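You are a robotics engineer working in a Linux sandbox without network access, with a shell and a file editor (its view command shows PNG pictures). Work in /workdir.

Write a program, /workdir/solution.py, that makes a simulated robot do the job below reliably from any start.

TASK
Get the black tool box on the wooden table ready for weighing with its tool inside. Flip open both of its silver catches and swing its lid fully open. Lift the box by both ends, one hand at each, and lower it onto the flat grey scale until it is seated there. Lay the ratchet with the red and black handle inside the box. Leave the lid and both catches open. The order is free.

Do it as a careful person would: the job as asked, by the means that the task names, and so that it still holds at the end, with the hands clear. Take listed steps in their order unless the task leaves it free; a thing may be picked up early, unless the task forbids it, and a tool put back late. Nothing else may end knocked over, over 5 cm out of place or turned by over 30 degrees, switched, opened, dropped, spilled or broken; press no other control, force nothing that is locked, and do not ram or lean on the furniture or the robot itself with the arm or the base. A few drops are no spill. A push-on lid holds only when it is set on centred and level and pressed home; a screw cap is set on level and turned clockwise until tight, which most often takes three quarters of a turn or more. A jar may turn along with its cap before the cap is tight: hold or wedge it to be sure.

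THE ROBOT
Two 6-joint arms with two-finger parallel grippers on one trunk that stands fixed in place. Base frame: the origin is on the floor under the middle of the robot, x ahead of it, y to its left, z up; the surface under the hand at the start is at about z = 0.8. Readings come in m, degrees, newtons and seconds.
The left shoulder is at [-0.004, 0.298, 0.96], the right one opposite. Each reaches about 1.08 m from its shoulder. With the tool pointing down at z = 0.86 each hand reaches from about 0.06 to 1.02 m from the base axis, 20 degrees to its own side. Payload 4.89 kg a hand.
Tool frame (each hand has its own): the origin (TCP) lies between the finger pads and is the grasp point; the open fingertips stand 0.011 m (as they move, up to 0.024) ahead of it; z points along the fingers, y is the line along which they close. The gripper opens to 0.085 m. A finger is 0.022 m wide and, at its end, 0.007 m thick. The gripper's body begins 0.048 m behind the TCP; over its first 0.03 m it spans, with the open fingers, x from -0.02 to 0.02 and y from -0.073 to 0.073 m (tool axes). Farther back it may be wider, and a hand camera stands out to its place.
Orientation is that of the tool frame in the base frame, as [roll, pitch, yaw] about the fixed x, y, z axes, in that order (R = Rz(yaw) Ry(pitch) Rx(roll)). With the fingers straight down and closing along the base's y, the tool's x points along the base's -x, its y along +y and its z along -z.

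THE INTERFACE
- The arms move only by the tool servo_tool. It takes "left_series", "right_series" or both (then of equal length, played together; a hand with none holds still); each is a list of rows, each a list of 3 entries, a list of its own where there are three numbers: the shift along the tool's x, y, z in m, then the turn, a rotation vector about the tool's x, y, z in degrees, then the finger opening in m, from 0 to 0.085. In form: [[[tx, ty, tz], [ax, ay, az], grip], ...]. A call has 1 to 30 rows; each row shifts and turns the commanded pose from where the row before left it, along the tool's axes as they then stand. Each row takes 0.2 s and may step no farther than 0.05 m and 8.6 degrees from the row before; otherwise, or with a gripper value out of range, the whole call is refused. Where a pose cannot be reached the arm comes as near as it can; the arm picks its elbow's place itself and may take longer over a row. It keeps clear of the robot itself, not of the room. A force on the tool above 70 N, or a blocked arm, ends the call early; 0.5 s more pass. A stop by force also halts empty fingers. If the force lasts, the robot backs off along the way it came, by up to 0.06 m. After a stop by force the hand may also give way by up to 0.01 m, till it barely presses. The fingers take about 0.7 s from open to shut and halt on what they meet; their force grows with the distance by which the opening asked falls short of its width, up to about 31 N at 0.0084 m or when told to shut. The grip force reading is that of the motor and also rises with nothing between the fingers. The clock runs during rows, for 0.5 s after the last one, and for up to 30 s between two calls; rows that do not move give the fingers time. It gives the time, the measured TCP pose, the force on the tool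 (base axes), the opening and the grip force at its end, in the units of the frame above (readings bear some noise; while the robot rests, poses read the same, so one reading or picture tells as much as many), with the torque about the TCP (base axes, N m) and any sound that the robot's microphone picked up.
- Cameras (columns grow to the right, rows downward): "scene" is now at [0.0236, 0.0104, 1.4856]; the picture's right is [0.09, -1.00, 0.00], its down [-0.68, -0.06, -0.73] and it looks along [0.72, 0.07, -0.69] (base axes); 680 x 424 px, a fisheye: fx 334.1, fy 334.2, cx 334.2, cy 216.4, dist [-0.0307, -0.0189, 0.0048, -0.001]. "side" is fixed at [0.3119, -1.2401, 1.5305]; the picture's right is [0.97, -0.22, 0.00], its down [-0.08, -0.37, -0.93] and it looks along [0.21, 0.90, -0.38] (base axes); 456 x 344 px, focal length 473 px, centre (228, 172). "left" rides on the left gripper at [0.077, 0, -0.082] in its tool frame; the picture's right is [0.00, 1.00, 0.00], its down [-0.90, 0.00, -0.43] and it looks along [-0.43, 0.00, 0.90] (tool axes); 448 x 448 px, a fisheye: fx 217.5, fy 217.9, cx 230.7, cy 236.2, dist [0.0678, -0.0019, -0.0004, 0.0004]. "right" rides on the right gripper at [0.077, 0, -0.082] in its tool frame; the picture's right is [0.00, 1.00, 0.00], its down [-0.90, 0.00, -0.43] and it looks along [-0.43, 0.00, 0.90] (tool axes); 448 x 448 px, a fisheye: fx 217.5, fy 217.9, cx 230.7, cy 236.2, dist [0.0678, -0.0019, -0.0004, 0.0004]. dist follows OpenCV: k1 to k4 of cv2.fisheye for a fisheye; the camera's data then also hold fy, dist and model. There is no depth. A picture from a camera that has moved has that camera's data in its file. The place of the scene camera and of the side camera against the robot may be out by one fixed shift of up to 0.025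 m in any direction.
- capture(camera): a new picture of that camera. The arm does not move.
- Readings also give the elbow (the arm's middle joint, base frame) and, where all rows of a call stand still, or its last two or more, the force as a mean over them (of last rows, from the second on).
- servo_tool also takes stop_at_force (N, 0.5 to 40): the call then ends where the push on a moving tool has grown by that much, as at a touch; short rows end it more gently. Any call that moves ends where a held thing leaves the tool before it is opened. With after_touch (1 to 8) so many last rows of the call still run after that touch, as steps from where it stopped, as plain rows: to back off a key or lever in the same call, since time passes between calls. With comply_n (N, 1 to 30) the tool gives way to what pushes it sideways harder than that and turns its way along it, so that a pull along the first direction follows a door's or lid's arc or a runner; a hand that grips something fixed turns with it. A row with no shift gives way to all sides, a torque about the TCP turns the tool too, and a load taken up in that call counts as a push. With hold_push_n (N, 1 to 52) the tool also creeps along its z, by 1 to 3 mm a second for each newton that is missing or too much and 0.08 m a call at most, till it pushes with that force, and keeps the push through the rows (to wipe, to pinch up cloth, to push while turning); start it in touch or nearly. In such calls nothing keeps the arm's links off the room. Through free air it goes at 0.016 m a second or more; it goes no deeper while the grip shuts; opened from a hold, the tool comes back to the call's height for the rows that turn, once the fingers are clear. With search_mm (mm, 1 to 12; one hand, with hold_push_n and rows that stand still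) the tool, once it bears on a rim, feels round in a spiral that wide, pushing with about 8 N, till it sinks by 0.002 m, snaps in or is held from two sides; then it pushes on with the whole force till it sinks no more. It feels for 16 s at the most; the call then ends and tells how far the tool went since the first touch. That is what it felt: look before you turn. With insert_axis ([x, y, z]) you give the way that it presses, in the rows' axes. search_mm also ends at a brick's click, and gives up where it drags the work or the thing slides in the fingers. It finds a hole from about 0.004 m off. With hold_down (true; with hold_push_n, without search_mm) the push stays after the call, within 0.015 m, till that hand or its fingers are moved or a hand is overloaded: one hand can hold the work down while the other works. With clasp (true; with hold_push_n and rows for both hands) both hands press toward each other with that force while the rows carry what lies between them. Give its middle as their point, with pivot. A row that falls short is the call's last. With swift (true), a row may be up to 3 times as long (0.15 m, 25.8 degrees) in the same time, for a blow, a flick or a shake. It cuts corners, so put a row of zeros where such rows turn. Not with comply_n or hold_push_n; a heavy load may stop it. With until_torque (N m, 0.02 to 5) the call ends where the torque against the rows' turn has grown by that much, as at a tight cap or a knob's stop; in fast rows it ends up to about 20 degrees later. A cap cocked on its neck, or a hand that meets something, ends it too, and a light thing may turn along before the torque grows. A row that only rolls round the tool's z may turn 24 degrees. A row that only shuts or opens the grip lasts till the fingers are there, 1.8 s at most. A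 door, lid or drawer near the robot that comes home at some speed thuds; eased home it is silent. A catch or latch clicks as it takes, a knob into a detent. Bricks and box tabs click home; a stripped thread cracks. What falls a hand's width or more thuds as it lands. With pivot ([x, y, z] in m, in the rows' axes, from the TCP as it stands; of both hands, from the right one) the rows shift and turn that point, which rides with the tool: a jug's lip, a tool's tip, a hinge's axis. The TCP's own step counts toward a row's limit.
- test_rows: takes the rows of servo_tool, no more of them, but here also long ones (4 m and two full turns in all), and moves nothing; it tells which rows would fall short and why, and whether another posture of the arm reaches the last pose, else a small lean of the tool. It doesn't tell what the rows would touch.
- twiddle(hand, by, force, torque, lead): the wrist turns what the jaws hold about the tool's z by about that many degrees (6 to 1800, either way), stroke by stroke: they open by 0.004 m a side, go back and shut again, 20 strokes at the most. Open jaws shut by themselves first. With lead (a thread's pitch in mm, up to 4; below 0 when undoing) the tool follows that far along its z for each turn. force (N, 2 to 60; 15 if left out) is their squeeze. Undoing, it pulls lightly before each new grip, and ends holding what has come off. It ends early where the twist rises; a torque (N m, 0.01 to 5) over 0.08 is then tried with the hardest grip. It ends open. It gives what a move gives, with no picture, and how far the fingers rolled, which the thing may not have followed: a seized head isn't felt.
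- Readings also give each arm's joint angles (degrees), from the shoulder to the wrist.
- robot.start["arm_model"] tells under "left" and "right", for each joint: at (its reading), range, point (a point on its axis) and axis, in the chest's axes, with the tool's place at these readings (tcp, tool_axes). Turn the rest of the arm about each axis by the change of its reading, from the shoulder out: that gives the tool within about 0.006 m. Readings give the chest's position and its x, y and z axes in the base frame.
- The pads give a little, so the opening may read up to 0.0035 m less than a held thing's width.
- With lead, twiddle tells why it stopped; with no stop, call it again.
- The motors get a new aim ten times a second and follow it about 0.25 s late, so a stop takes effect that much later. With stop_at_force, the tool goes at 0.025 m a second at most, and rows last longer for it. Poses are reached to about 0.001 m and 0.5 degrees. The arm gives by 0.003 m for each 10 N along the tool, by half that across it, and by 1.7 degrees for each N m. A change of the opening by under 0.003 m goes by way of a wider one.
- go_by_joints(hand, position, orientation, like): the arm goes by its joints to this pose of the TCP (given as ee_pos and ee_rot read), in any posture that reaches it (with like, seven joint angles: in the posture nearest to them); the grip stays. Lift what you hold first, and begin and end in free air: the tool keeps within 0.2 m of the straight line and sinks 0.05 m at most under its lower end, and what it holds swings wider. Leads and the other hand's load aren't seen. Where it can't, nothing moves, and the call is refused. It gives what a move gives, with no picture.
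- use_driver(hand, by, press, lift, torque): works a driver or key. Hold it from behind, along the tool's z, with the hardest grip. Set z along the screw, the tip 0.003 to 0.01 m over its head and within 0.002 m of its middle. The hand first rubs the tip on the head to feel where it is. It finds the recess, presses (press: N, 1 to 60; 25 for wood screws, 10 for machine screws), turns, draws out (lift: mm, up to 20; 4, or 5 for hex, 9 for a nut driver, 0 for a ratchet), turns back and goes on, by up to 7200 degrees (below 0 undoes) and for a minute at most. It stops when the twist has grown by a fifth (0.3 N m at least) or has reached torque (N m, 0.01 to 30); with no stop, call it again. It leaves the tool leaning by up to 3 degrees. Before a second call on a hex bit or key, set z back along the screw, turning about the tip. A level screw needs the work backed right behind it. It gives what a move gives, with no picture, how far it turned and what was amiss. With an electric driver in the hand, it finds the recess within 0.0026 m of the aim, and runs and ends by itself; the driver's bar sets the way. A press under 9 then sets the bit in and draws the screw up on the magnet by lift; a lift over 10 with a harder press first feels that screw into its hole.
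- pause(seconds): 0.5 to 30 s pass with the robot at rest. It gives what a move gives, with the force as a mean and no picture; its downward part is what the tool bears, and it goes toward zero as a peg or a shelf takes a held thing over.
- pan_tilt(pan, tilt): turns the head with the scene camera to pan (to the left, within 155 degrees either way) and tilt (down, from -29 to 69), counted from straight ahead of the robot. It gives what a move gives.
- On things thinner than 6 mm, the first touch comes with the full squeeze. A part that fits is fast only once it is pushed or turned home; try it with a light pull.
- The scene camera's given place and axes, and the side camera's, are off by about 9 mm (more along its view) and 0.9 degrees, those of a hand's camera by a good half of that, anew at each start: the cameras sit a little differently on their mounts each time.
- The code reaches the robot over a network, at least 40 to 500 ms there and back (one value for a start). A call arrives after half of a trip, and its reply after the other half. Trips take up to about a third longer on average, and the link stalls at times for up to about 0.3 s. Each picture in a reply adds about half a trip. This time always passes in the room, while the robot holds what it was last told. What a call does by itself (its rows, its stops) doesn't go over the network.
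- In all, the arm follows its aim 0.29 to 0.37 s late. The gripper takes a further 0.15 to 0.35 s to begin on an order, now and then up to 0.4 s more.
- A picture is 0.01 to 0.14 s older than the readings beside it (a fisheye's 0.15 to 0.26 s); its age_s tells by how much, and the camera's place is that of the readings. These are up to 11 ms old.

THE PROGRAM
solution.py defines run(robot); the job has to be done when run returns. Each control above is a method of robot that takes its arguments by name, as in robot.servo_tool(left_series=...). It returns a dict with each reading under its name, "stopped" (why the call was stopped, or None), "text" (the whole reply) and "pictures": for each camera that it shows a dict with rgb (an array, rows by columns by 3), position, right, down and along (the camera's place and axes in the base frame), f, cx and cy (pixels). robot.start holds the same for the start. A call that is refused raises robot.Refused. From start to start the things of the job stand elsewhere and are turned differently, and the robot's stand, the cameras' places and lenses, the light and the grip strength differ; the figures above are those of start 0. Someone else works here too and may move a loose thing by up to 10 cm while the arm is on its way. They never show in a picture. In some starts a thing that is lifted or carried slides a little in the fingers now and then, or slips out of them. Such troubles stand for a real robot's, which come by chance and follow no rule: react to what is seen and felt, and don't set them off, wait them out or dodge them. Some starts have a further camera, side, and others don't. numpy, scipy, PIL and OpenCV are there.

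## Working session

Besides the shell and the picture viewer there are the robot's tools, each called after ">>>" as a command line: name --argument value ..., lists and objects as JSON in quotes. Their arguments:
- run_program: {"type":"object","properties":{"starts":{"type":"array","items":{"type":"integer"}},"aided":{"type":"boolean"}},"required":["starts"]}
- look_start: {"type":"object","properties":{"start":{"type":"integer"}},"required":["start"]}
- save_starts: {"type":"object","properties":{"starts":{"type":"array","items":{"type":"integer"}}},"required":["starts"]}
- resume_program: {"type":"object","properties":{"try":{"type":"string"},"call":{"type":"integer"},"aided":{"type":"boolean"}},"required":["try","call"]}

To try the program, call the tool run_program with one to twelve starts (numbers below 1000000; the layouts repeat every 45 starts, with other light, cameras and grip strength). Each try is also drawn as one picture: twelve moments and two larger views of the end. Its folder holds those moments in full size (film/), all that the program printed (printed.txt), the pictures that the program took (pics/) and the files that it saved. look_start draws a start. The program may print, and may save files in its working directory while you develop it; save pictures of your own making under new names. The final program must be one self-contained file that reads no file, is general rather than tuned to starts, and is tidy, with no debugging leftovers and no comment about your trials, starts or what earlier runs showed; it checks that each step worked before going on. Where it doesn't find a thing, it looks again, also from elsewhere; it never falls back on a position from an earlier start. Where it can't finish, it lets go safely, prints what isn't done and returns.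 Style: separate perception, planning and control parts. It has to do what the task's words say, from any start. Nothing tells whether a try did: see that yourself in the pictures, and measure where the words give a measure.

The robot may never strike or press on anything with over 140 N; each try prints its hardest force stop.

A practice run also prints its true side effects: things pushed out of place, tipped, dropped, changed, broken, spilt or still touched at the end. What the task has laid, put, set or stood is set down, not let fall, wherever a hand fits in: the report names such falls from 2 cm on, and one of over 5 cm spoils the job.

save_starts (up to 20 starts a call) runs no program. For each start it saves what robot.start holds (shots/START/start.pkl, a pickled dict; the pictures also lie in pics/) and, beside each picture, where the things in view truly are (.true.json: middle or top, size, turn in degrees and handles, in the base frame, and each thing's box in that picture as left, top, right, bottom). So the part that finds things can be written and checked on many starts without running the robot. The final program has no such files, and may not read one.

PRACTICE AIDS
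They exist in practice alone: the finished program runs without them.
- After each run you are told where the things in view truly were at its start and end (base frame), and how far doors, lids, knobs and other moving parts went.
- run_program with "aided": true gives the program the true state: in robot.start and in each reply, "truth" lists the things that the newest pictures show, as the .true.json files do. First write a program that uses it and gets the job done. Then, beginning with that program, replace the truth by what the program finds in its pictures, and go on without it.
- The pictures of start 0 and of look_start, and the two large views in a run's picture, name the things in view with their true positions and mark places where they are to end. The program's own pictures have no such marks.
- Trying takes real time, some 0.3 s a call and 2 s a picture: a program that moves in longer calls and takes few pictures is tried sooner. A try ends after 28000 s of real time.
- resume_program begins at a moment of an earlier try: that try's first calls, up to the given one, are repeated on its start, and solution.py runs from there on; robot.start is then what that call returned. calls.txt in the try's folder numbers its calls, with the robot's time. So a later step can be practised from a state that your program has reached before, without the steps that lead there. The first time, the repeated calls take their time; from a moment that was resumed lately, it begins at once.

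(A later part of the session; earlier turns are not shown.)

```bash
cd /workdir && ls -la . src runs && wc -l src/* && cat build.sh
```

```text
.:
total 224
drwxr-xr-x  7 agent agent  4096 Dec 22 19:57 .
drwxr-xr-x 22 root  root   4096 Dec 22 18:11 ..
-rwxr-xr-x  1 agent agent   184 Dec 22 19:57 build.sh
-rw-r--r--  1 agent agent  2215 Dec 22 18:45 cam.py
-rw-r--r--  1 agent agent  3623 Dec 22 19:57 dev.py
-rw-r--r--  1 agent agent  1221 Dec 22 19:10 e1.py
-rw-r--r--  1 agent agent  3137 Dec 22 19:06 explib.py
-rw-r--r--  1 agent agent  1040 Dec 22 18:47 g1.py
-rw-r--r--  1 agent agent   419 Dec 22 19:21 g2.py
-rw-r--r--  1 agent agent  1484 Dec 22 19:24 g3.py
-rw-r--r--  1 agent agent  1269 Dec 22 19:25 g4.py
-rw-r--r--  1 agent agent   309 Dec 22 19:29 g5.py
-rw-r--r--  1 agent agent  4311 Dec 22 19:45 lib.py
-rw-r--r--  1 agent agent   778 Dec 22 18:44 mont.py
-rw-r--r--  1 agent agent  2855 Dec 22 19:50 o1.txt
-rw-r--r--  1 agent agent  2516 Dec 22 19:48 o2.txt
drwxr-xr-x  2 agent agent  4096 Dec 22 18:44 pics
drwxr-xr-x  9 agent agent  4096 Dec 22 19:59 runs
drwxr-xr-x 62 agent agent  4096 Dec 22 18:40 shots
-rw-r--r--  1 agent agent 98555 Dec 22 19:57 solution.py
drwxr-xr-x  2 agent agent  4096 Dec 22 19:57 src
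drwxr-xr-x  3 agent agent  4096 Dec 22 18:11 start0
-rw-r--r--  1 agent agent   308 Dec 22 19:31 t1.py
-rw-r--r--  1 agent agent  1431 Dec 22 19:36 t2.py
-rw-r--r--  1 agent agent   519 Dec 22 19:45 t3.py
-rw-r--r--  1 agent agent  1008 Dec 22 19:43 t4.py
-rw-r--r--  1 agent agent   572 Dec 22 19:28 t_kin.py
-rw-r--r--  1 agent agent  9842 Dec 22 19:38 tables.pkl
-rw-r--r--  1 agent agent   275 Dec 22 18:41 tr.py

runs:
total 36
drwxr-xr-x 9 agent agent 4096 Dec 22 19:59 .
drwxr-xr-x 7 agent agent 4096 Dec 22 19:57 ..
drwxr-xr-x 4 agent agent 4096 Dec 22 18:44 004_start6
drwxr-xr-x 4 agent agent 4096 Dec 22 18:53 005_start31
drwxr-xr-x 4 agent agent 4096 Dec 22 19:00 006_start31
drwxr-xr-x 4 agent agent 4096 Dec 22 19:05 007_start32
drwxr-xr-x 4 agent agent 4096 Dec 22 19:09 008_start32
drwxr-xr-x 4 agent agent 4096 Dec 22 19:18 009_start31
drwxr-xr-x 4 agent agent 4096 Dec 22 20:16 010_start31

src:
total 112
drwxr-xr-x 2 agent agent  4096 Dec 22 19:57 .
drwxr-xr-x 7 agent agent  4096 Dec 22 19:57 ..
-rw-r--r-- 1 agent agent 16664 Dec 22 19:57 p0_common.py
-rw-r--r-- 1 agent agent 27539 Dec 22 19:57 p1_perception.py
-rw-r--r-- 1 agent agent 28977 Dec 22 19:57 p2_planning.py
-rw-r--r-- 1 agent agent  9656 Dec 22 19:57 p3_control.py
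-rw-r--r-- 1 agent agent 12096 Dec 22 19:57 p4_job.py
  407 src/p0_common.py
  548 src/p1_perception.py
  560 src/p2_planning.py
  208 src/p3_control.py
  280 src/p4_job.py
 2003 total
#!/bin/bash
cd /workdir; cat src/p*.py > solution.py; for f in "$@"; do cat $f >> solution.py; done; python3 -c "import ast;ast.parse(open('solution.py').read())" && wc -l solution.py
```

```bash
cd /workdir && cat src/p0*
```

```text
"""Open a tool box, lay a ratchet in it and set it on a scale with both hands.

The file has five parts: shapes and geometry, perception, planning, control
and the job itself. Poses are 4 x 4 matrices in the base frame, lengths are
metres and angles are degrees unless a name or a comment says otherwise.
"""
import functools
import itertools
from dataclasses import dataclass, replace

import cv2
import numpy as np
from scipy.spatial.transform import Rotation

# =============================================================================
# Shapes and geometry
# =============================================================================

HANDS = ("left", "right")
X, Y, Z = np.eye(3)

TABLE_Z = 0.8
TABLE_HALF = (0.65, 0.45)       # the fence runs along the table's +y edge
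FENCE_GAP = 0.133               # from that edge to the fence's panels
POST_GAP = 0.110                # and to its posts
POSTS = (-0.45, 0.38)           # where these stand along the edge

# Box frame: origin under the middle of its floor, catches toward -x.
BOX_HALF = (0.1, 0.2)
BOX_RIM = 0.12
BOX_TOP = 0.163
BOX_WALL = 0.004
BOX_WEIGHT = 22.0
HINGE = np.array([0.102, 0.0, 0.121])
LID_OPEN = 105.0
LID_BAR = np.array([-0.128, 0.0, 0.141])
OPEN_BALANCE = 0.043            # x of the open box's centre of mass

# Scale frame: origin on the table under its middle.
SCALE_HALF = (0.085, 0.11)
SCALE_TOP = 0.018
TARE = np.array([0.055, -0.086, SCALE_TOP])
TARE_RADIUS = 0.010

# Ratchet frame: origin on the table under its middle, head toward +x.
RATCHET_HALF = (0.1, 0.017)
RATCHET_TOP = 0.032

FULL_OPENING = 0.085
ROW_LENGTH = 0.045
ROW_TURN = 8.0


class Setback(Exception):
    """A step did not work out; the job looks again and goes on from there."""


class Stuck(Setback):
    """The lid is still held by a catch."""


def unit(v):
    v = np.asarray(v, float)
    return v / np.linalg.norm(v, axis=-1, keepdims=True)


def pose(place=(0.0, 0.0, 0.0), turn=np.eye(3)):
    """Poses from places (..., 3) and rotations (..., 3, 3)."""
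    place, turn = np.asarray(place, float), np.asarray(turn, float)
    out = np.zeros(np.broadcast_shapes(place.shape[:-1], turn.shape[:-2]) + (4, 4))
    out[..., :3, :3], out[..., :3, 3], out[..., 3, 3] = turn, place, 1.0
    return out


def about(axis, angle):
    """Rotations by one or many angles about an axis."""
    angle = np.radians(np.asarray(angle, float))
    turns = Rotation.from_rotvec(angle.reshape(-1, 1) * unit(axis)).as_matrix()
    return turns.reshape(angle.shape + (3, 3))


def aimed(z_axis, x_hint):
    """Rotations with the given z axis and their x axis nearest to the hint."""
    z_axis, x_hint = np.broadcast_arrays(unit(z_axis), np.asarray(x_hint, float))
    y_axis = unit(np.cross(z_axis, x_hint))
    return np.stack([np.cross(y_axis, z_axis), y_axis, z_axis], -1)


def flat_pose(x, y, yaw, z=TABLE_Z):
    return pose(np.stack(np.broadcast_arrays(x, y, z), -1), about(Z, yaw))


def yaw_of(frame):
    return np.degrees(np.arctan2(frame[..., 1, 0], frame[..., 0, 0]))


def wrapped(angle):
    return (angle + 180.0) % 360.0 - 180.0


def inverse(frame):
    back = np.swapaxes(frame[..., :3, :3], -1, -2)
    return pose(-(back @ frame[..., :3, 3:])[..., 0], back)


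def apply(frame, points):
    """Points (..., n, 3) or one point (3,), taken out of frames (..., 4, 4)."""
    points = np.asarray(points, float)
    if points.ndim == 1:
        return frame[..., :3, :3] @ points + frame[..., :3, 3]
    return points @ np.swapaxes(frame[..., :3, :3], -1, -2) + frame[..., None, :3, 3]


def shifted(frame, by):
    """The frame moved by a vector given in the axes of its parent."""
    return pose(frame[..., :3, 3] + by, frame[..., :3, :3])


def raised(tool, height):
    """The tool moved straight up or down to this height."""
    return shifted(tool, (height - tool[..., 2:3, 3]) * Z)


def backed(tool, by):
    """The tool drawn back along its fingers."""
    return shifted(tool, -by * tool[..., :3, 2])


def apart(a, b):
    """Distance and angle between two poses."""
    turn = Rotation.from_matrix(a[:3, :3].T @ b[:3, :3]).magnitude()
    return np.linalg.norm(a[:3, 3] - b[:3, 3]), np.degrees(turn)


def between(a, b, shares):
    """Poses on the straight way from a to b."""
    shares = np.asarray(shares, float)[:, None]
    turn = Rotation.from_matrix(a[:3, :3].T @ b[:3, :3]).as_rotvec()
    return pose(a[:3, 3] + shares * (b[:3, 3] - a[:3, 3]),
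                a[:3, :3] @ Rotation.from_rotvec(shares * turn).as_matrix())


def steps_between(a, b, length, angle):
    distance, turn = apart(a, b)
    return max(1, int(np.ceil(max(distance / length, turn / angle))))


def filled(waypoints, length=0.025, angle=8.0):
    """The waypoints with poses added so that no step is longer than given."""
    out = [waypoints[0][None]]
    for a, b in zip(waypoints, waypoints[1:]):
        count = steps_between(a, b, length, angle)
        out.append(between(a, b, np.arange(1, count + 1) / count))
    return np.concatenate(out)


def swung(angle):
    """What turns the shut lid to this angle, in the box frame."""
    turn = about(Y, angle)
    return pose(HINGE - turn @ HINGE, turn)


def lattice(xs, ys, z=0.0):
    return np.stack(np.broadcast_arrays(*np.meshgrid(xs, ys), z), -1).reshape(-1, 3)


def patch(half, count):
    """Points that cover a level rectangle."""
    return lattice(np.linspace(-half[0], half[0], count[0]), np.linspace(-half[1], half[1], count[1]))


def border(half, count):
    """Points along the sides of a level rectangle."""
    points = patch(half, count)
    return points[(np.abs(points[:, :2]) > np.asarray(half) - 1e-9).any(1)]


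@dataclass
class Block:
    """A cuboid: the pose of its middle and its half sizes."""
    frame: np.ndarray
    half: np.ndarray

    @classmethod
    def spanning(cls, xs, ys, zs):
        ends = np.array([xs, ys, zs], float)
        return cls(pose(ends.mean(1)), np.abs(ends[:, 1] - ends[:, 0]) / 2)

    def placed(self, frame):
        return Block(frame @ self.frame, self.half)

    def distance(self, points):
        """Signed distance of points from the surface."""
        over = np.abs(apply(inverse(self.frame), points)) - self.half
        x, y, z = over[..., 0], over[..., 1], over[..., 2]
        outside = np.sqrt(np.maximum(x, 0) ** 2 + np.maximum(y, 0) ** 2 + np.maximum(z, 0) ** 2)
        return outside + np.minimum(np.maximum(np.maximum(x, y), z), 0)

    def hides(self, eye, points, inset=0.002):
        """Whether the block lies between the eye and each point."""
        into = inverse(self.frame)
        start = apply(into, eye)
        way = apply(into, points) - start + 1e-9
        half = np.maximum(self.half - inset, 1e-4)
        low, high = (-half - start) / way, (half - start) / way
        enter, leave = np.minimum(low, high).max(-1), np.maximum(low, high).min(-1)
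        return (enter < leave) & (enter < 1) & (leave > 0)

    def surface_points(self, spacing=0.04):
        axes = [np.linspace(-h, h, max(2, int(np.ceil(2 * h / spacing)) + 1)) for h in self.half]
        grid = np.stack(np.meshgrid(*axes), -1).reshape(-1, 3)
        return apply(self.frame, grid[(np.abs(grid) > self.half - 1e-9).any(1)])


def slab(half, zs):
    return Block.spanning((-half[0], half[0]), (-half[1], half[1]), zs)


BODY = slab(BOX_HALF, (0.0, BOX_RIM))
LID = slab(BOX_HALF, (BOX_RIM, BOX_TOP))
SHUT_BOX = slab(BOX_HALF, (0.0, BOX_TOP))
LID_HANDLE = Block.spanning((-0.134, -0.1), (-0.05, 0.05), (0.135, 0.147))
SCALE = slab(SCALE_HALF, (0.0, SCALE_TOP))
RATCHET = slab(RATCHET_HALF, (0.0, RATCHET_TOP))


def catch_block(side, is_open):
    ys, zs = ((0.11, 0.184), (0.07, 0.113)) if is_open else ((0.108, 0.139), (0.08, 0.153))
    return Block.spanning((-0.133, -0.1), side * np.array(ys), zs)


def wall_blocks():
    """The floor and the four walls of the box's body, by name."""
    (dx, dy), zs = BOX_HALF, (0.0, BOX_RIM)
    return {
        "floor": slab(BOX_HALF, (0.0, BOX_WALL)),
        "front": Block.spanning((-dx, BOX_WALL - dx), (-dy, dy), zs),
        "back": Block.spanning((dx - BOX_WALL, dx), (-dy, dy), zs),
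        "end+1": Block.spanning((-dx, dx), (dy - BOX_WALL, dy), zs),
        "end-1": Block.spanning((-dx, dx), (-dy, BOX_WALL - dy), zs),
    }


def stays_off(boxes, block, frame, room):
    """For poses of the box, whether its footprint keeps this far from a thing on the table."""
    points = apply(inverse(boxes) @ frame, patch(block.half, (9, 9)))
    return slab(BOX_HALF, (-1.0, 1.0)).distance(points).min(-1) > room


@dataclass
class World:
    """What is known of the things: their poses and how far the job has come."""
    table: np.ndarray = None
    box: np.ndarray = None
    scale: np.ndarray = None
    ratchet: np.ndarray = None
    open_catches: frozenset = frozenset()
    lid: float = 0.0
    ratchet_inside: bool = False
    on_scale: bool = False
    bare: object = None         # tells for points whether the table is bare there

    def box_blocks(self, without=()):
        """The parts of the box by which things may bump, in the box frame."""
        parts = wall_blocks() if self.lid else {"body": BODY}
        parts["lid"] = LID.placed(swung(self.lid))
        parts["handle"] = LID_HANDLE.placed(swung(self.lid))
        for side in (1, -1):
            parts[f"catch{side:+d}"] = catch_block(side, side in self.open_catches)
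        return [block for name, block in parts.items() if name not in without]

    def fence_blocks(self):
        if self.table is None:
            return []
        edge, zs = TABLE_HALF[1], (-0.8, 2.0)
        blocks = [Block.spanning((-3, 3), (edge + FENCE_GAP, 2), zs)]
        blocks += [Block.spanning((x - 0.05, x + 0.05), (edge + POST_GAP, 2), zs) for x in POSTS]
        return [block.placed(self.table) for block in blocks]

    def loose_blocks(self, without=()):
        """The scale and the ratchet, in the base frame."""
        things = (("scale", SCALE, self.scale), ("ratchet", RATCHET, self.ratchet))
        return [block.placed(frame) for name, block, frame in things
                if frame is not None and name not in without]


def fingertip(opening):
    """How far the fingertips stand ahead of the TCP at this opening."""
    return np.sqrt(0.057 ** 2 - (opening / 2 - 0.006) ** 2) - 0.0328


def hand_spheres(opening):
    """Spheres (x, y, z, radius, room wanted) that fill a hand; its camera comes last."""
    half, tip = opening / 2, fingertip(opening)
    finger = [(x, half + 0.0035, tip - back, 0.004, 0.001)
              for x in (-0.007, 0.007) for back in (0.004, 0.019, 0.034)]
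    finger += [(0.0, half + 0.012, tip - 0.038, 0.011, 0.002)]
    finger += [(x, half + 0.009, tip - 0.047, 0.008, 0.002) for x in (-0.012, 0.012)]
    finger += [(x, half + 0.023, tip - 0.054, 0.011, 0.003) for x in (-0.009, 0.009)]
    finger += [(0.0, 0.053 + 0.16 * half, -0.064 - 0.5 * half, 0.015, 0.004),
               (0.0, 0.018, -0.075, 0.023, 0.004)]
    spheres = finger + [(x, -y, z, radius, room) for x, y, z, radius, room in finger]
    spheres += [(0.0, 0.0, z, 0.041, 0.006) for z in (-0.115, -0.15, -0.195)]
    spheres += [(0.05, 0.0, -0.11, 0.02, 0.006), (0.082, 0.0, -0.093, 0.028, 0.006)]
    return np.array(spheres)


class Arm:
    """Closed-form kinematics of one arm (elbow up, wrist unflipped) and its bulk."""

    LINK_RADII = np.array([0.06] * 3 + [0.052] * 4 + [0.062] * 3 + [0.044] * 5 + [0.045] * 6)
    LINK_ROOM = 0.01

    def __init__(self, hand, reading):
        model = reading["arm_model"][hand]
        points, axes = np.array(model["point"]), np.array(model["axis"])
        normal = unit(axes[1])

        def across(a, b):
            return np.linalg.norm(np.cross(b - a, normal))

        self.hand = hand
        self.side = 1 if hand == "left" else -1
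        self.shoulder = points[0] + reading["chest position"]
        self.upper = across(points[1], points[3])
        self.fore = across(points[3], points[4])
        self.offset = abs((points[5] - points[0]) @ normal)
        self.wrist = (points[6] - points[5]) @ axes[5] * self.side
        self.tool = np.linalg.norm(model["tcp"] - points[5] - self.side * self.wrist * axes[5])
        self.limits = np.array(model["range"])[[0, 1, 3, 4, 5, 6]]
        self.limits[4] = (20.0, 160.0)

    def _plane(self, heading):
        zero = np.zeros_like(heading)
        return (np.stack([np.cos(heading), np.sin(heading), zero], -1),
                np.stack([-np.sin(heading), np.cos(heading), zero], -1))

    def joints(self, tool):
        """Joint angles for tool poses, and the slack (m) left to reach and joint ends."""
        fingers = tool[..., :3, 2]
        centre = tool[..., :3, 3] - self.tool * fingers - self.shoulder
        radius = np.hypot(centre[..., 0], centre[..., 1])
        heading = np.arctan2(centre[..., 1], centre[..., 0])
        heading = heading + self.side * np.arcsin(np.minimum(self.offset / (radius + 1e-9), 1))
        ahead, normal = self._plane(heading)
        bend = np.arccos(np.clip(-self.side * (fingers * normal).sum(-1), -1, 1))
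        pitch = np.arctan2(-(fingers * ahead).sum(-1), -fingers[..., 2])
        out = (centre * ahead).sum(-1) - self.wrist * np.cos(pitch)
        up = centre[..., 2] + self.wrist * np.sin(pitch)
        span = np.hypot(out, up)
        elbow = np.arccos(np.clip((span ** 2 - self.upper ** 2 - self.fore ** 2)
                                  / (2 * self.upper * self.fore), -1, 1))
        lean = np.arctan2(out, up) - np.arctan2(self.fore * np.sin(elbow),
                                                self.upper + self.fore * np.cos(elbow))
        axis = np.cos(pitch)[..., None] * ahead - np.sin(pitch)[..., None] * Z
        roll = np.arctan2(-self.side * (axis * tool[..., :3, 1]).sum(-1),
                          -(axis * tool[..., :3, 0]).sum(-1))
        angles = np.degrees(np.stack(
            [-self.side * heading, lean, elbow, lean + elbow - pitch, bend, roll], -1))
        to_ends = np.minimum(angles - self.limits[:, 0], self.limits[:, 1] - angles).min(-1)
        slack = np.minimum(self.upper + self.fore - 0.008 - span, 0.003 * (to_ends - 5))
        return angles, np.minimum(slack, radius - self.offset - 0.04)

    def _skeleton(self, angles):
        q = np.radians(angles)
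        ahead, normal = self._plane(-self.side * q[..., 0])
        q = q[..., None]
        lean, reach = q[..., 1, :], q[..., 1, :] + q[..., 2, :]
        pitch = reach - q[..., 3, :]
        elbow = self.shoulder + self.upper * (np.sin(lean) * ahead + np.cos(lean) * Z)
        wrist = elbow + self.fore * (np.sin(reach) * ahead + np.cos(reach) * Z)
        axis = np.cos(pitch) * ahead - np.sin(pitch) * Z
        inward = -self.side * normal
        fingers = (-np.sin(q[..., 4, :]) * (np.sin(pitch) * ahead + np.cos(pitch) * Z)
                   + np.cos(q[..., 4, :]) * inward)
        return elbow, wrist, inward, axis, fingers

    def tool_pose(self, angles):
        _, wrist, inward, axis, fingers = self._skeleton(angles)
        roll = np.radians(angles[..., 5:6])
        x_axis = -np.cos(roll) * axis + self.side * np.sin(roll) * np.cross(fingers, axis)
        place = wrist + self.offset * inward + self.wrist * axis + self.tool * fingers
        return pose(place, aimed(fingers, x_axis))

    def spheres(self, tool, opening, angles=None):
        """Centres (..., n, 3), radii and wanted room of spheres that fill the arm."""
        if angles is None:
            angles = self.joints(tool)[0]
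        elbow, wrist, inward, axis, fingers = self._skeleton(angles)
        root = self.shoulder + 0 * elbow
        corner = wrist + self.offset * inward
        links = [root - 0.1 * Z, root, root + 0.15 * inward]
        links += [root + 0.138 * inward + s * (elbow - root) for s in (0.2, 0.4, 0.6, 0.8)]
        links += [elbow + s * inward for s in (0.15, 0.08, 0.01)]
        links += [elbow + 0.007 * inward + s * (wrist - elbow) for s in (0.2, 0.38, 0.55, 0.7, 0.85)]
        links += [wrist - 0.018 * inward, wrist + 0.055 * inward, corner - 0.015 * axis,
                  corner + 0.05 * axis, corner + self.wrist * axis - 0.02 * fingers,
                  corner + self.wrist * axis + 0.02 * fingers]
        hand = hand_spheres(opening)
        centres = np.concatenate([np.stack(links, -2), apply(tool, hand[:, :3])], -2)
        room = np.concatenate([np.full(len(links), self.LINK_ROOM), hand[:, 4]])
        return centres, np.concatenate([self.LINK_RADII, hand[:, 3]]), room


def tool_of(reading, hand):
    turn = Rotation.from_euler("xyz", reading[hand + "_ee_rot"], degrees=True)
    return pose(reading[hand + "_ee_pos"], turn.as_matrix())
```

```bash
cd /workdir && sed -n 1,330p src/p1*
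```

```text
# =============================================================================
# Perception
# =============================================================================

CAMERAS = ("scene", "left", "right")
WOOD, GREY, DARK, RED, YELLOW, BRIGHTNESS = range(6)
USUAL_WOOD = (0.2, 0.3, 5.0)


def ramp(value, low, high):
    """0 at low and 1 at high, which may lie either way round."""
    return np.clip((value - low) / (high - low), 0.0, 1.0)


def colour_features(rgb):
    """Redness, yellowness and brightness, all as logarithms."""
    red, green, blue = np.moveaxis(np.log(np.asarray(rgb, np.float32) + 8), -1, 0)
    return red - green, green - blue, (red + green + blue) / 3


class View:
    """One fisheye picture, with the robot masked out and its colours classed."""

    def __init__(self, camera, picture, bulk, usual_wood=USUAL_WOOD):
        axes = np.column_stack([picture["right"], picture["down"], picture["along"]])
        self.camera = camera
        self.stated = pose(picture["position"], Rotation.from_matrix(axes).as_matrix())
        self.eye = self.stated
        self.focal = np.array([picture["f"], picture.get("fy", picture["f"])])
        self.centre = np.array([picture["cx"], picture["cy"]])
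        self.distortion = np.asarray(picture["dist"], float)
        self.rgb = np.asarray(picture["rgb"], np.float32)
        self.open = self._open_pixels(*bulk)
        features = colour_features(cv2.GaussianBlur(self.rgb, (0, 0), 0.7))
        self.wood = self._wood_colour(features, usual_wood)
        self.classes = self._classes(features)

    def _bent(self, angle):
        return angle * (1 + angle ** 2 * np.polyval(self.distortion[::-1], angle ** 2))

    def pixels(self, points, eye=None):
        local = apply(inverse(self.eye if eye is None else eye), points)
        across = np.hypot(local[..., 0], local[..., 1]) + 1e-12
        angle = np.arctan2(across, local[..., 2])
        radius = np.where(angle < 1.4, self._bent(angle), 10.0)
        return self.centre + self.focal * local[..., :2] * (radius / across)[..., None]

    def rays(self, pixels):
        flat = (pixels - self.centre) / self.focal
        radius = np.linalg.norm(flat, axis=-1, keepdims=True) + 1e-12
        angles = np.linspace(0.0, 1.4, 200)
        angle = np.interp(radius, self._bent(angles), angles)
        return np.concatenate([np.sin(angle) * flat / radius, np.cos(angle)], -1) @ self.eye[:3, :3].T

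    def _coarse_rays(self):
        rows, columns = self.rgb.shape[:2]
        return self.rays(np.stack(np.meshgrid(np.arange(1.5, columns, 4), np.arange(1.5, rows, 4)), -1))

    def _open_pixels(self, centres, radii):
        """1 where the picture shows the room, 0 on the robot and outside the lens."""
        ways = centres - self.eye[:3, 3]
        distances = np.linalg.norm(ways, axis=1)
        apart_enough = distances > radii + 0.025
        cones = np.arcsin((radii[apart_enough] + 0.009) / distances[apart_enough]) + 0.02
        covered = (self._coarse_rays() @ unit(ways[apart_enough]).T > np.cos(cones)).any(-1)
        if self.camera in HANDS:
            covered[int(self.centre[1] + 0.6 * self.focal[1]) // 4:] = True
        covered = cv2.resize(covered.astype(np.uint8), self.rgb.shape[1::-1], interpolation=cv2.INTER_NEAREST)
        unlit = (cv2.blur(self.rgb, (5, 5)).max(-1) < 4).astype(np.uint8)
        regions = cv2.connectedComponents(unlit)[1]
        corners = regions[[0, 0, -1, -1], [0, -1, 0, -1]]
        outside = cv2.dilate(np.isin(regions, corners[corners > 0]).astype(np.uint8), np.ones((15, 15)))
        return ((covered | outside) == 0).astype(np.float32)

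    def _wood_colour(self, features, usual):
        """The most common of the colours that may be the table's."""
        redness, yellowness, brightness = features
        likely = ((self.open > 0) & (np.abs(redness - 0.21) < 0.2)
                  & (np.abs(yellowness - 0.32) < 0.2) & (brightness > 4.2))
        samples = np.stack([redness[likely], yellowness[likely], brightness[likely]], -1)
        counts, *bins = np.histogram2d(samples[:, 0], samples[:, 1], 20, [(0.01, 0.41), (0.12, 0.52)])
        peak = np.unravel_index(cv2.blur(counts, (3, 3)).argmax(), counts.shape)
        near = np.abs(samples[:, :2] - [bins[0][peak[0]], bins[1][peak[1]]] - 0.01).max(1) < 0.06
        return np.median(samples[near], 0) if near.sum() > 4000 else usual

    def _classes(self, features):
        redness, yellowness, brightness = (own - base for own, base in zip(features, self.wood))
        warmth = redness + yellowness
        lit = ramp(brightness, -0.95, -0.65)
        neutral = ramp(warmth, -0.14, -0.26) * ramp(warmth, -0.72, -0.6)
        red = ramp(redness, 0.2, 0.45) * ramp(yellowness, 0.15, 0.0)
        wood = ramp(warmth, -0.26, -0.14) * ramp(redness, 0.25, 0.15) * ramp(yellowness, 0.35, 0.2)
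        return np.stack([wood * lit, neutral * lit, (1 - lit) * (1 - red) * ramp(yellowness, 0.6, 0.3),
                         red, ramp(yellowness, 0.4, 0.8), brightness], -1).astype(np.float32)

    @staticmethod
    def sample(image, pixels):
        """Values of an image between its pixels; 0 outside it."""
        flat = pixels.reshape(-1, 2).astype(np.float32)
        padded = np.pad(flat, ((0, -len(flat) % 1024 + 1024), (0, 0))).reshape(-1, 1024, 2)
        values = cv2.remap(image, padded, None, cv2.INTER_LINEAR)
        return values.reshape(-1, *image.shape[2:])[:len(flat)].reshape(pixels.shape[:-1] + image.shape[2:])

    def sees(self, points, blocks=()):
        seen = self.sample(self.open, self.pixels(points)) > 0.99
        for block in blocks:
            seen &= ~block.hides(self.eye[:3, 3], points)
        return seen

    def classes_at(self, points):
        return self.sample(self.classes, self.pixels(points))


class Chart:
    """The colour classes of some views, drawn onto a square of one level plane."""

    def __init__(self, views, middle, z, reach, cell, blocks=()):
        ticks = np.arange(-reach, reach + cell / 2, cell)
        self.corner, self.cell, self.size = np.asarray(middle[:2]) - reach, cell, len(ticks)
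        self.points = lattice(middle[0] + ticks, middle[1] + ticks, z)
        total, weights = 0.0, 1e-9
        for view in views:
            distance = np.linalg.norm(self.points - view.eye[:3, 3], axis=1)
            weight = view.sees(self.points, blocks) * (view.focal[0] / distance) ** 2
            total, weights = total + weight[:, None] * view.classes_at(self.points), weights + weight
        self.classes = (total / weights[:, None]).astype(np.float32)
        self.seen = weights > 1e-6

    def cells(self, points):
        index = np.clip(np.rint((points[..., :2] - self.corner) / self.cell).astype(int), 0, self.size - 1)
        return index[..., 1] * self.size + index[..., 0]

    def mean(self, values, frames, points):
        """The mean of one value a cell under points that ride with each frame."""
        return values[self.cells(apply(frames, points))].mean(-1)


def best_fits(rate, places, yaws, step, count=1):
    """The best rated (rating, x, y, yaw) on a grid, each refined and apart from the others."""
    grid = np.array([(x, y, yaw) for x, y in places[:, :2] for yaw in yaws], float)
    ratings = np.concatenate([rate(flat_pose(*part.T)) for part in np.array_split(grid, len(grid) // 4000 + 1)])
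    steps = np.array([step, step, yaws[1] - yaws[0]])
    around = np.array(list(itertools.product((0, -0.5, 0.5, -1, 1), repeat=3)))
    found = []
    for _ in range(count):
        best = grid[ratings.argmax()]
        ratings[(np.abs(grid - best) < 2.5 * steps).all(1)] = -np.inf
        for shrink in (1, 0.5, 0.25, 0.12):
            trials = best + around * steps * shrink
            rated = rate(flat_pose(*trials.T))
            best = trials[rated > rated.max() - 1e-4].mean(0)
        found.append((rated.max(), *best))
    return sorted(found, reverse=True)


def find_table(views):
    """The rectangle that holds the most wood, turned so that the fence is at its +y."""
    chart = Chart(views, (0.7, 0.0), TABLE_Z, 1.8, 0.015)
    wood = chart.classes[:, WOOD] - 0.3 * chart.seen
    inside, outside = patch(np.subtract(TABLE_HALF, 0.02), (14, 10)), border(np.add(TABLE_HALF, 0.04), (14, 10))
    places = lattice(np.arange(0.3, 1.3, 0.05), np.arange(-1.2, 1.21, 0.05))
    rating, x, y, yaw = best_fits(lambda at: chart.mean(wood, at, inside) - 0.5 * chart.mean(wood, at, outside),
                                  places, np.arange(0, 180, 10), 0.05)[0]
    if rating < 0.15:
        return None
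    frames = flat_pose(x, y, [yaw, yaw + 180])
    beyond = patch((TABLE_HALF[0], 0.05), (14, 3)) + (TABLE_HALF[1] + 0.1) * Y
    return frames[chart.mean(chart.classes[:, YELLOW], frames, beyond).argmax()]


def on_table(table, points, inset=0.0):
    return (np.abs(apply(inverse(table), points)[..., :2]) < np.subtract(TABLE_HALF, inset)).all(-1)


def table_places(table, inset, step):
    return apply(table, lattice(*[np.arange(inset - half, half - inset, step) for half in TABLE_HALF]))


def box_guesses(views, table, height):
    """Poses at which a block of the box's size would hide the most of the table."""
    layers = []
    for z in (0.0, height / 2, height):
        chart = Chart(views[:1], table[:3, 3], TABLE_Z + z, 0.8, 0.01)
        evidence = 0.0
        for view in views:
            eye, classes = view.eye[:3, 3], view.classes_at(chart.points)
            behind = eye + (chart.points - eye) * (eye[2] - TABLE_Z) / (eye[2] - TABLE_Z - z)
            boxlike = (classes[:, DARK] + (z == height) * classes[:, GREY]) * on_table(table, behind)
            evidence = evidence + view.sees(chart.points) * (boxlike - 2 * classes[:, [WOOD, YELLOW]].sum(1))
        layers.append(evidence)
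    evidence, inside = np.mean(layers, 0), patch(np.subtract(BOX_HALF, 0.005), (7, 13))
    fits = best_fits(lambda at: chart.mean(evidence, at, inside),
                     table_places(table, 0.09, 0.025), np.arange(0, 180, 10), 0.025, count=3)
    return [flat_pose(*fit[1:]) for fit in fits]


def handle_contrast(views, box):
    """How clearly the lid's bright bar stands out at the front of the box."""
    bar = LID_BAR + np.linspace(-0.03, 0.03, 9)[:, None] * Y
    total = 0.0
    for view in views:
        points = apply(box, bar)
        seen = view.sees(points, [SHUT_BOX.placed(box)])
        if seen.sum() < 4:
            continue
        across = unit(np.cross(box[:3, 1], points[4] - view.eye[:3, 3]))
        strip = points[seen, None] + np.linspace(-0.02, 0.02, 41)[:, None] * across
        profile = view.sample(view.rgb, view.pixels(strip)).mean(0)[:, 2]
        ridges = [np.log((profile[i - 1:i + 2].mean() + 8) / (max(profile[i - 10:i - 3].min(), profile[i + 4:i + 11].min()) + 8))
                  for i in range(12, 29)]
        total = max(total, max(ridges))
    return total


def facing_like(frame, other):
    """The frame, or the frame turned half round, whichever heads more like the other."""
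    return frame if frame[:3, 0] @ other[:3, 0] > 0 else frame @ pose(turn=about(Z, 180))


def find_scale(views, table, hiding, near=None):
    """The grey rectangle, turned so that its dark button lies where it belongs.

    Given an earlier pose, the scale is taken to have stayed there as far as it is hidden.
    """
    middle, reach, cell = (table[:3, 3], 0.85, 0.005) if near is None else (near[:3, 3], 0.3, 0.003)
    chart = Chart(views, middle, TABLE_Z + 0.8 * SCALE_TOP, reach, cell, hiding)
    grey = chart.classes[:, GREY] * on_table(table, chart.points) - chart.classes[:, WOOD]
    credit = 0.0 if near is None else 0.6 * ~chart.seen
    within, without = grey + credit, grey - credit
    inside, rim = patch(np.subtract(SCALE_HALF, 0.015), (6, 8)), border(np.subtract(SCALE_HALF, 0.004), (9, 11))
    outside = border(np.add(SCALE_HALF, 0.006), (9, 11))

    def rate(at):
        rating = (2 * chart.mean(within, at, inside) + chart.mean(within, at, rim) - chart.mean(without, at, outside)) / 4
        if near is None:
            return rating
        return rating - 0.8 * np.linalg.norm(at[:, :3, 3] - middle, axis=1) - 0.1 * np.abs(at[:, :3, 0] @ near[:3, 1])

    places = table_places(table, 0.06, 0.02)
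    places = places[np.abs(places - middle)[:, :2].max(1) < reach - 0.14]
    rating, x, y, yaw = best_fits(rate, places, np.arange(0, 180, 10), 0.02)[0]
    if near is not None:
        return facing_like(flat_pose(x, y, yaw), near) if rating > 0.35 else None
    if rating < 0.6:
        return None
    frames = flat_pose(x, y, [yaw, yaw + 180])
    spot = TARE + patch((0.012, 0.012), (7, 7))
    brightness = chart.classes[chart.cells(apply(frames, spot)), BRIGHTNESS]
    return frames[(np.median(brightness, 1) - np.sort(brightness, 1)[:, :4].mean(1)).argmax()]


def find_ratchet(views, table, middle, reach, floor, blocks=()):
    """The red cap and collar with black between them and bare metal beyond."""
    chart = Chart(views, middle, floor + 0.013, reach, 0.002 if reach < 0.4 else 0.003, blocks)
    red, wood = chart.classes[:, RED] * on_table(table, chart.points, -0.03), chart.classes[:, WOOD]
    cap, collar = (patch((0.007, 0.006), (4, 3)) + x * X for x in (-0.091, -0.009))
    grip, shaft = (patch((0.026, 0.005), (8, 3)) + x * X for x in (-0.051, 0.05))

    def rate(at):
        ends = np.sqrt(chart.mean(red, at, cap) * chart.mean(red, at, collar))
        return ends - 0.3 * (chart.mean(red + wood, at, grip) + chart.mean(red + wood, at, shaft))

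    reddest = np.argsort(-red)[:600]
    places = np.unique(np.round(chart.points[reddest[red[reddest] > 0.3]] / 0.009), axis=0) * 0.009
    if not len(places):
        return None
    rating, x, y, yaw = best_fits(rate, places, np.arange(0, 360, 6), 0.009)[0]
    return flat_pose(x, y, yaw, floor) if rating > 0.2 else None


def edge_samples(block, eye, spacing, creases):
    """Points on a block's outline as seen from the eye, and on the edges of its top.

    Gives the points, the edges' directions, ways into the face that is seen
    and whether each point lies on the outline.
    """
    local = apply(inverse(block.frame), eye)
    rows = []
    for along, (first, second) in enumerate(((2, 1), (2, 0), (0, 1))):
        for signs in itertools.product((1, -1), repeat=2):
            facing = [sign * local[axis] > block.half[axis] for sign, axis in zip(signs, (first, second))]
            outline = facing[0] != facing[1]
            if not (outline or creases and all(facing) and first == 2):
                continue
            normals = [sign * np.eye(3)[axis] for sign, axis in zip(signs, (first, second))]
            inward = -normals[0] - normals[1] if outline else -normals[1]
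            length = block.half[along] - spacing / 2
            for place in np.linspace(-length, length, int(2 * length / spacing) + 1 if length > 0 else 0):
                rows.append([*((normals[0] + normals[1]) * block.half + place * np.eye(3)[along]),
                             *np.eye(3)[along], *inward, outline])
    rows, turn = np.reshape(rows, (-1, 10)), block.frame[:3, :3].T
    return apply(block.frame, rows[:, :3]), rows[:, 3:6] @ turn, rows[:, 6:9] @ turn, rows[:, 9] > 0


@dataclass
class Edges:
    """Where one view shows the edges of one thing."""
    view: View
    thing: str
    points: np.ndarray          # in the thing's frame
    normals: np.ndarray         # in the picture
    pixels: np.ndarray
    spread: np.ndarray          # px
    sought: int


def find_edges(view, thing, frame, parts, hiding, reach):
    """Looks across each expected edge, up to reach (m) away, for the real one."""
    eye = apply(inverse(frame), view.eye[:3, 3])
    found = [edge_samples(part, eye, 0.04 if thing == "table" else 0.015, part is SHUT_BOX) for part in parts]
    points, along, inward, outline = (np.concatenate(column) for column in zip(*found))
    keep = view.sees(apply(frame, points), hiding)
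    if thing == "table":
        keep &= points[:, 2] > -0.001
    points, along, inward, outline = points[keep], along[keep], inward[keep], outline[keep]
    middle, ahead, within = (view.pixels(apply(frame, points + 0.002 * way)) for way in (0, along, inward))
    tangents = unit(ahead - middle)
    normals = tangents[:, ::-1] * (1, -1)
    normals *= -np.sign(((within - middle) * normals).sum(1, keepdims=True))
    zoom = view.focal[0] / np.linalg.norm(points - eye, axis=1)
    window = np.clip(reach * zoom, 2.0, 30.0)[:, None]
    offsets = np.arange(-34.0, 34.1, 0.5)
    scan = middle[:, None] + offsets[:, None] * normals[:, None]
    colours = np.mean([view.sample(view.rgb, scan + s * tangents[:, None]) for s in (-1.5, 0, 1.5)], 0)
    classes, clear = view.sample(view.classes, scan), view.sample(view.open, scan) > 0.99
    own = classes[..., WOOD] if thing == "table" else classes[..., DARK] + classes[..., GREY]
    own = np.where(outline[:, None], own, classes[..., BRIGHTNESS] / 0.6)
    slope = np.linalg.norm(colours[:, 9:-7] - colours[:, 7:-9], axis=-1)
```

```bash
cd /workdir && sed -n 330,560p src/p1*
```

```text
    slope = np.linalg.norm(colours[:, 9:-7] - colours[:, 7:-9], axis=-1)
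    strength = slope * ramp(own[:, 3:-13] - own[:, 13:-3], 0.3, 0.7) * clear[:, 3:-13] * clear[:, 13:-3]
    strength *= ramp(np.abs(offsets[8:-8]) / window, 1.0, 0.8) * (1 - 0.015 * np.abs(offsets[8:-8]))
    around = np.clip(strength.argmax(1)[:, None] + np.arange(-2, 3), 0, slope.shape[1] - 1)
    weights = np.take_along_axis(slope, around, 1) ** 2 + 1e-9
    offset = (offsets[8:-8][around] * weights).sum(1) / weights.sum(1)
    good = strength.max(1, initial=0) > 5
    return Edges(view, thing, points[good], normals[good], (middle + offset[:, None] * normals)[good],
                 np.hypot(1.3, 0.002 * zoom[good]), len(points))


class Tracker:
    """Poses of the table and the box and the cameras' mounting errors, estimated together.

    Each picture's edges update one Gaussian estimate, so views from different
    hand poses calibrate the cameras as the job goes on.
    """

    SLOTS = {"table": slice(0, 3), "box": slice(3, 6),
             "scene": slice(6, 12), "left": slice(12, 18), "right": slice(18, 24)}
    UNKNOWN = (0.03, 0.03, 5.0)
    MOUNTS = {"scene": [0.014] * 3 + [0.8] * 3, "left": [0.004] * 3 + [0.45] * 3, "right": [0.004] * 3 + [0.45] * 3}

    def __init__(self):
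        self.state = np.zeros(24)
        self.covariance = np.diag(np.concatenate([self.UNKNOWN, self.UNKNOWN, *self.MOUNTS.values()]) ** 2)

    def copy(self):
        twin = Tracker()
        twin.state, twin.covariance = self.state.copy(), self.covariance.copy()
        return twin

    def loosen(self, name, spread):
        slot = self.SLOTS[name]
        self.covariance[slot, slot] += np.diag(np.square(spread))

    def put(self, thing, frame):
        self.state[self.SLOTS[thing]] = (*frame[:2, 3], yaw_of(frame))
        self.loosen(thing, self.UNKNOWN)

    def frame(self, thing, z=TABLE_Z, state=None):
        return flat_pose(*(self.state if state is None else state)[self.SLOTS[thing]], z)

    def eye(self, view, state=None):
        error = (self.state if state is None else state)[self.SLOTS[view.camera]]
        return view.stated @ pose(error[:3], Rotation.from_rotvec(error[3:], degrees=True).as_matrix())

    def box_spread(self):
        """How far off the ends of the box may be."""
        variances = np.diag(self.covariance)[self.SLOTS["box"]]
        return np.sqrt(variances[:2].max() + variances[2] * np.radians(BOX_HALF[1]) ** 2)

    def _misses(self, edges, z, state):
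        frame = self.frame(edges.thing, z if edges.thing == "box" else TABLE_Z, state)
        pixels = edges.view.pixels(apply(frame, edges.points), self.eye(edges.view, state))
        return ((pixels - edges.pixels) * edges.normals).sum(1)

    def _all_edges(self, views, world, z, reach):
        top = slab(TABLE_HALF, (-0.03, 0.0))
        parts = [] if world.box is None else [BODY, LID.placed(swung(world.lid))] if world.lid else [SHUT_BOX]
        box = self.frame("box", z)
        hiding = [part.placed(box) for part in parts]
        for view in views:
            view.eye = self.eye(view)
            yield find_edges(view, "table", self.frame("table"), [top], hiding, reach)
            if parts:
                yield find_edges(view, "box", box, parts, hiding, reach)

    def update(self, views, world, reaches):
        """Fits the edges in the views; gives how many of the box's were met, and their share."""
        z = TABLE_Z if world.box is None else world.box[2, 3]
        prior, firmness = self.state.copy(), np.linalg.inv(self.covariance)
        for reach in reaches:
            found = list(self._all_edges(views, world, z, reach))
            slopes = [self._slopes(edges, z) for edges in found]
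            misses = np.concatenate([self._misses(edges, z, self.state) for edges in found])
            slopes, spread = np.concatenate(slopes), np.concatenate([edges.spread for edges in found])
            step = np.zeros_like(prior)
            for tolerance in np.geomspace(max(reach * 200, 1.0), max(reach * 60, 0.7), 5):
                weights = 1 / (1 + ((misses + slopes @ step) / tolerance) ** 2) / spread ** 2
                information = firmness + slopes.T @ (weights[:, None] * slopes)
                step = np.linalg.solve(information, firmness @ (prior - self.state) - slopes.T @ (weights * misses))
            self.state = self.state + step
        self.covariance = np.linalg.inv(information)
        for view in views:
            view.eye = self.eye(view)
        boxes = [edges for edges in found if edges.thing == "box"]
        met = sum((np.abs(self._misses(edges, z, self.state)) < edges.spread).sum() for edges in boxes)
        return met, met / max(1, sum(edges.sought for edges in boxes))

    def _slopes(self, edges, z):
        slopes = np.zeros((len(edges.points), len(self.state)))
        misses = self._misses(edges, z, self.state)
        for index in np.r_[self.SLOTS[edges.thing], self.SLOTS[edges.view.camera]]:
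            nudged = self.state.copy()
            nudged[index] += 1e-4
            slopes[:, index] = (self._misses(edges, z, nudged) - misses) / 1e-4
        return slopes


class Eyes:
    """Takes pictures and keeps the world's poses up to date with them."""

    def __init__(self, robot, world):
        self.robot, self.world = robot, world
        self.tracker = Tracker()
        self.woods = dict.fromkeys(CAMERAS, USUAL_WOOD)

    def views(self, cameras, bulk, pictures=None):
        out = []
        for camera in cameras:
            picture = (pictures or self.robot.capture(camera=camera)["pictures"])[camera]
            view = View(camera, picture, bulk, self.woods[camera])
            view.eye, self.woods[camera] = self.tracker.eye(view), view.wood
            out.append(view)
        return out

    def head_turned(self):
        self.tracker.loosen("scene", [0.005] * 3 + [0.1] * 3)

    def box_touched(self):
        self.tracker.loosen("box", (0.002, 0.002, 0.5))

    def box_carried(self, goal):
        self.tracker.put("box", goal)
        self._adopt(self.tracker, goal[2, 3])

    def _adopt(self, tracker, z=None, views=()):
        world, self.tracker = self.world, tracker
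        world.table = tracker.frame("table")
        if z is not None:
            box = tracker.frame("box", z)
            if world.ratchet_inside:
                world.ratchet = box @ inverse(world.box) @ world.ratchet
            world.box = box
        for view in views:
            view.eye = tracker.eye(view)

    def search_table(self, views):
        table = find_table(views)
        if table is None:
            return False
        self.tracker.put("table", table)
        self.tracker.update(views, World(), (0.07, 0.04, 0.02, 0.01))
        self._adopt(self.tracker)
        return True

    def search_box(self, views):
        """Finds the box anywhere on the table, and whether its lid is open."""
        world, best = self.world, (50, None, None)
        lids = (0.0, LID_OPEN) if len(world.open_catches) == 2 else (0.0,)
        guesses = box_guesses(views, world.table, BOX_RIM if world.lid else BOX_TOP)
        if world.box is not None:
            guesses = [facing_like(guess, world.box) for guess in guesses] + [world.box]
        for guess, lid in itertools.product(guesses, lids):
            seated = world.scale is not None and not stays_off(guess, SCALE, world.scale, 0.0)
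            trial = replace(world, box=raised(guess, TABLE_Z + seated * SCALE_TOP), lid=lid)
            tracker = self.tracker.copy()
            tracker.put("box", guess)
            met, share = tracker.update(views, trial, (0.04, 0.025, 0.012, 0.006))
            if share > 0.4 and met > best[0]:
                best = met, tracker, trial
        if best[1] is None:
            return False
        world.lid = best[2].lid
        self._adopt(best[1], best[2].box[2, 3], views)
        return True

    def follow_box(self, views):
        """Refines the box's pose; tells whether the box is about where it was."""
        free = self.tracker.copy()
        free.loosen("box", (0.01, 0.01, 2.0))
        met, share = free.update(views, self.world, (0.025, 0.012, 0.006))
        if met < 15 or share < 0.4:
            return False
        distance, turn = apart(free.frame("box"), self.tracker.frame("box"))
        if distance + 0.002 * turn < 0.003 + 2 * self.tracker.box_spread():
            free = self.tracker.copy()
            free.update(views, self.world, (0.02, 0.01, 0.006, 0.004))
        self._adopt(free, self.world.box[2, 3], views)
        return True

    def tell_front(self, views):
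        """Turns the box's frame so that the handle is at its front; tells whether that is clear."""
        turned = self.world.box @ pose(turn=about(Z, 180))
        lead = handle_contrast(views, self.world.box) - handle_contrast(views, turned)
        if lead < 0:
            self.tracker.state[Tracker.SLOTS["box"]][2] += 180
            self._adopt(self.tracker, self.world.box[2, 3])
        return abs(lead) > 0.3

    def _hiding(self, box=None):
        return [block.placed(self.world.box if box is None else box) for block in self.world.box_blocks()]

    def search_scale(self, views, box=None):
        hiding = [Block(block.frame, block.half + 0.01) for block in self._hiding(box)]
        scale = find_scale(views, self.world.table, hiding, self.world.scale)
        if scale is not None:
            self.world.scale = scale
        return scale is not None

    def search_ratchet(self, views, near=None):
        """Finds the ratchet on the table or in the open box."""
        world = self.world
        middle, reach = (world.table[:3, 3], 0.8) if near is None else (near[:3, 3], 0.24)
        found = find_ratchet(views, world.table, middle, reach, TABLE_Z, self._hiding())
        inside = found is None and world.lid > 0
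        if inside:
            found = find_ratchet(views, world.table, world.box[:3, 3], 0.24, world.box[2, 3] + BOX_WALL, self._hiding())
        if found is not None:
            world.ratchet = found
            world.ratchet_inside = inside and BODY.placed(world.box).distance(found[:3, 3]) < 0
        return found is not None

    def chart_bare_wood(self, views):
        chart = Chart(views, self.world.table[:3, 3], TABLE_Z, 0.85, 0.01, self._hiding())
        beneath = slab(np.add(BOX_HALF, 0.035), (-1, 1)).placed(self.world.box).distance(chart.points) < 0
        bare = ((chart.classes[:, WOOD] > 0.4) | beneath) & on_table(self.world.table, chart.points)
        self.world.bare = lambda points: bare[chart.cells(points)]
```

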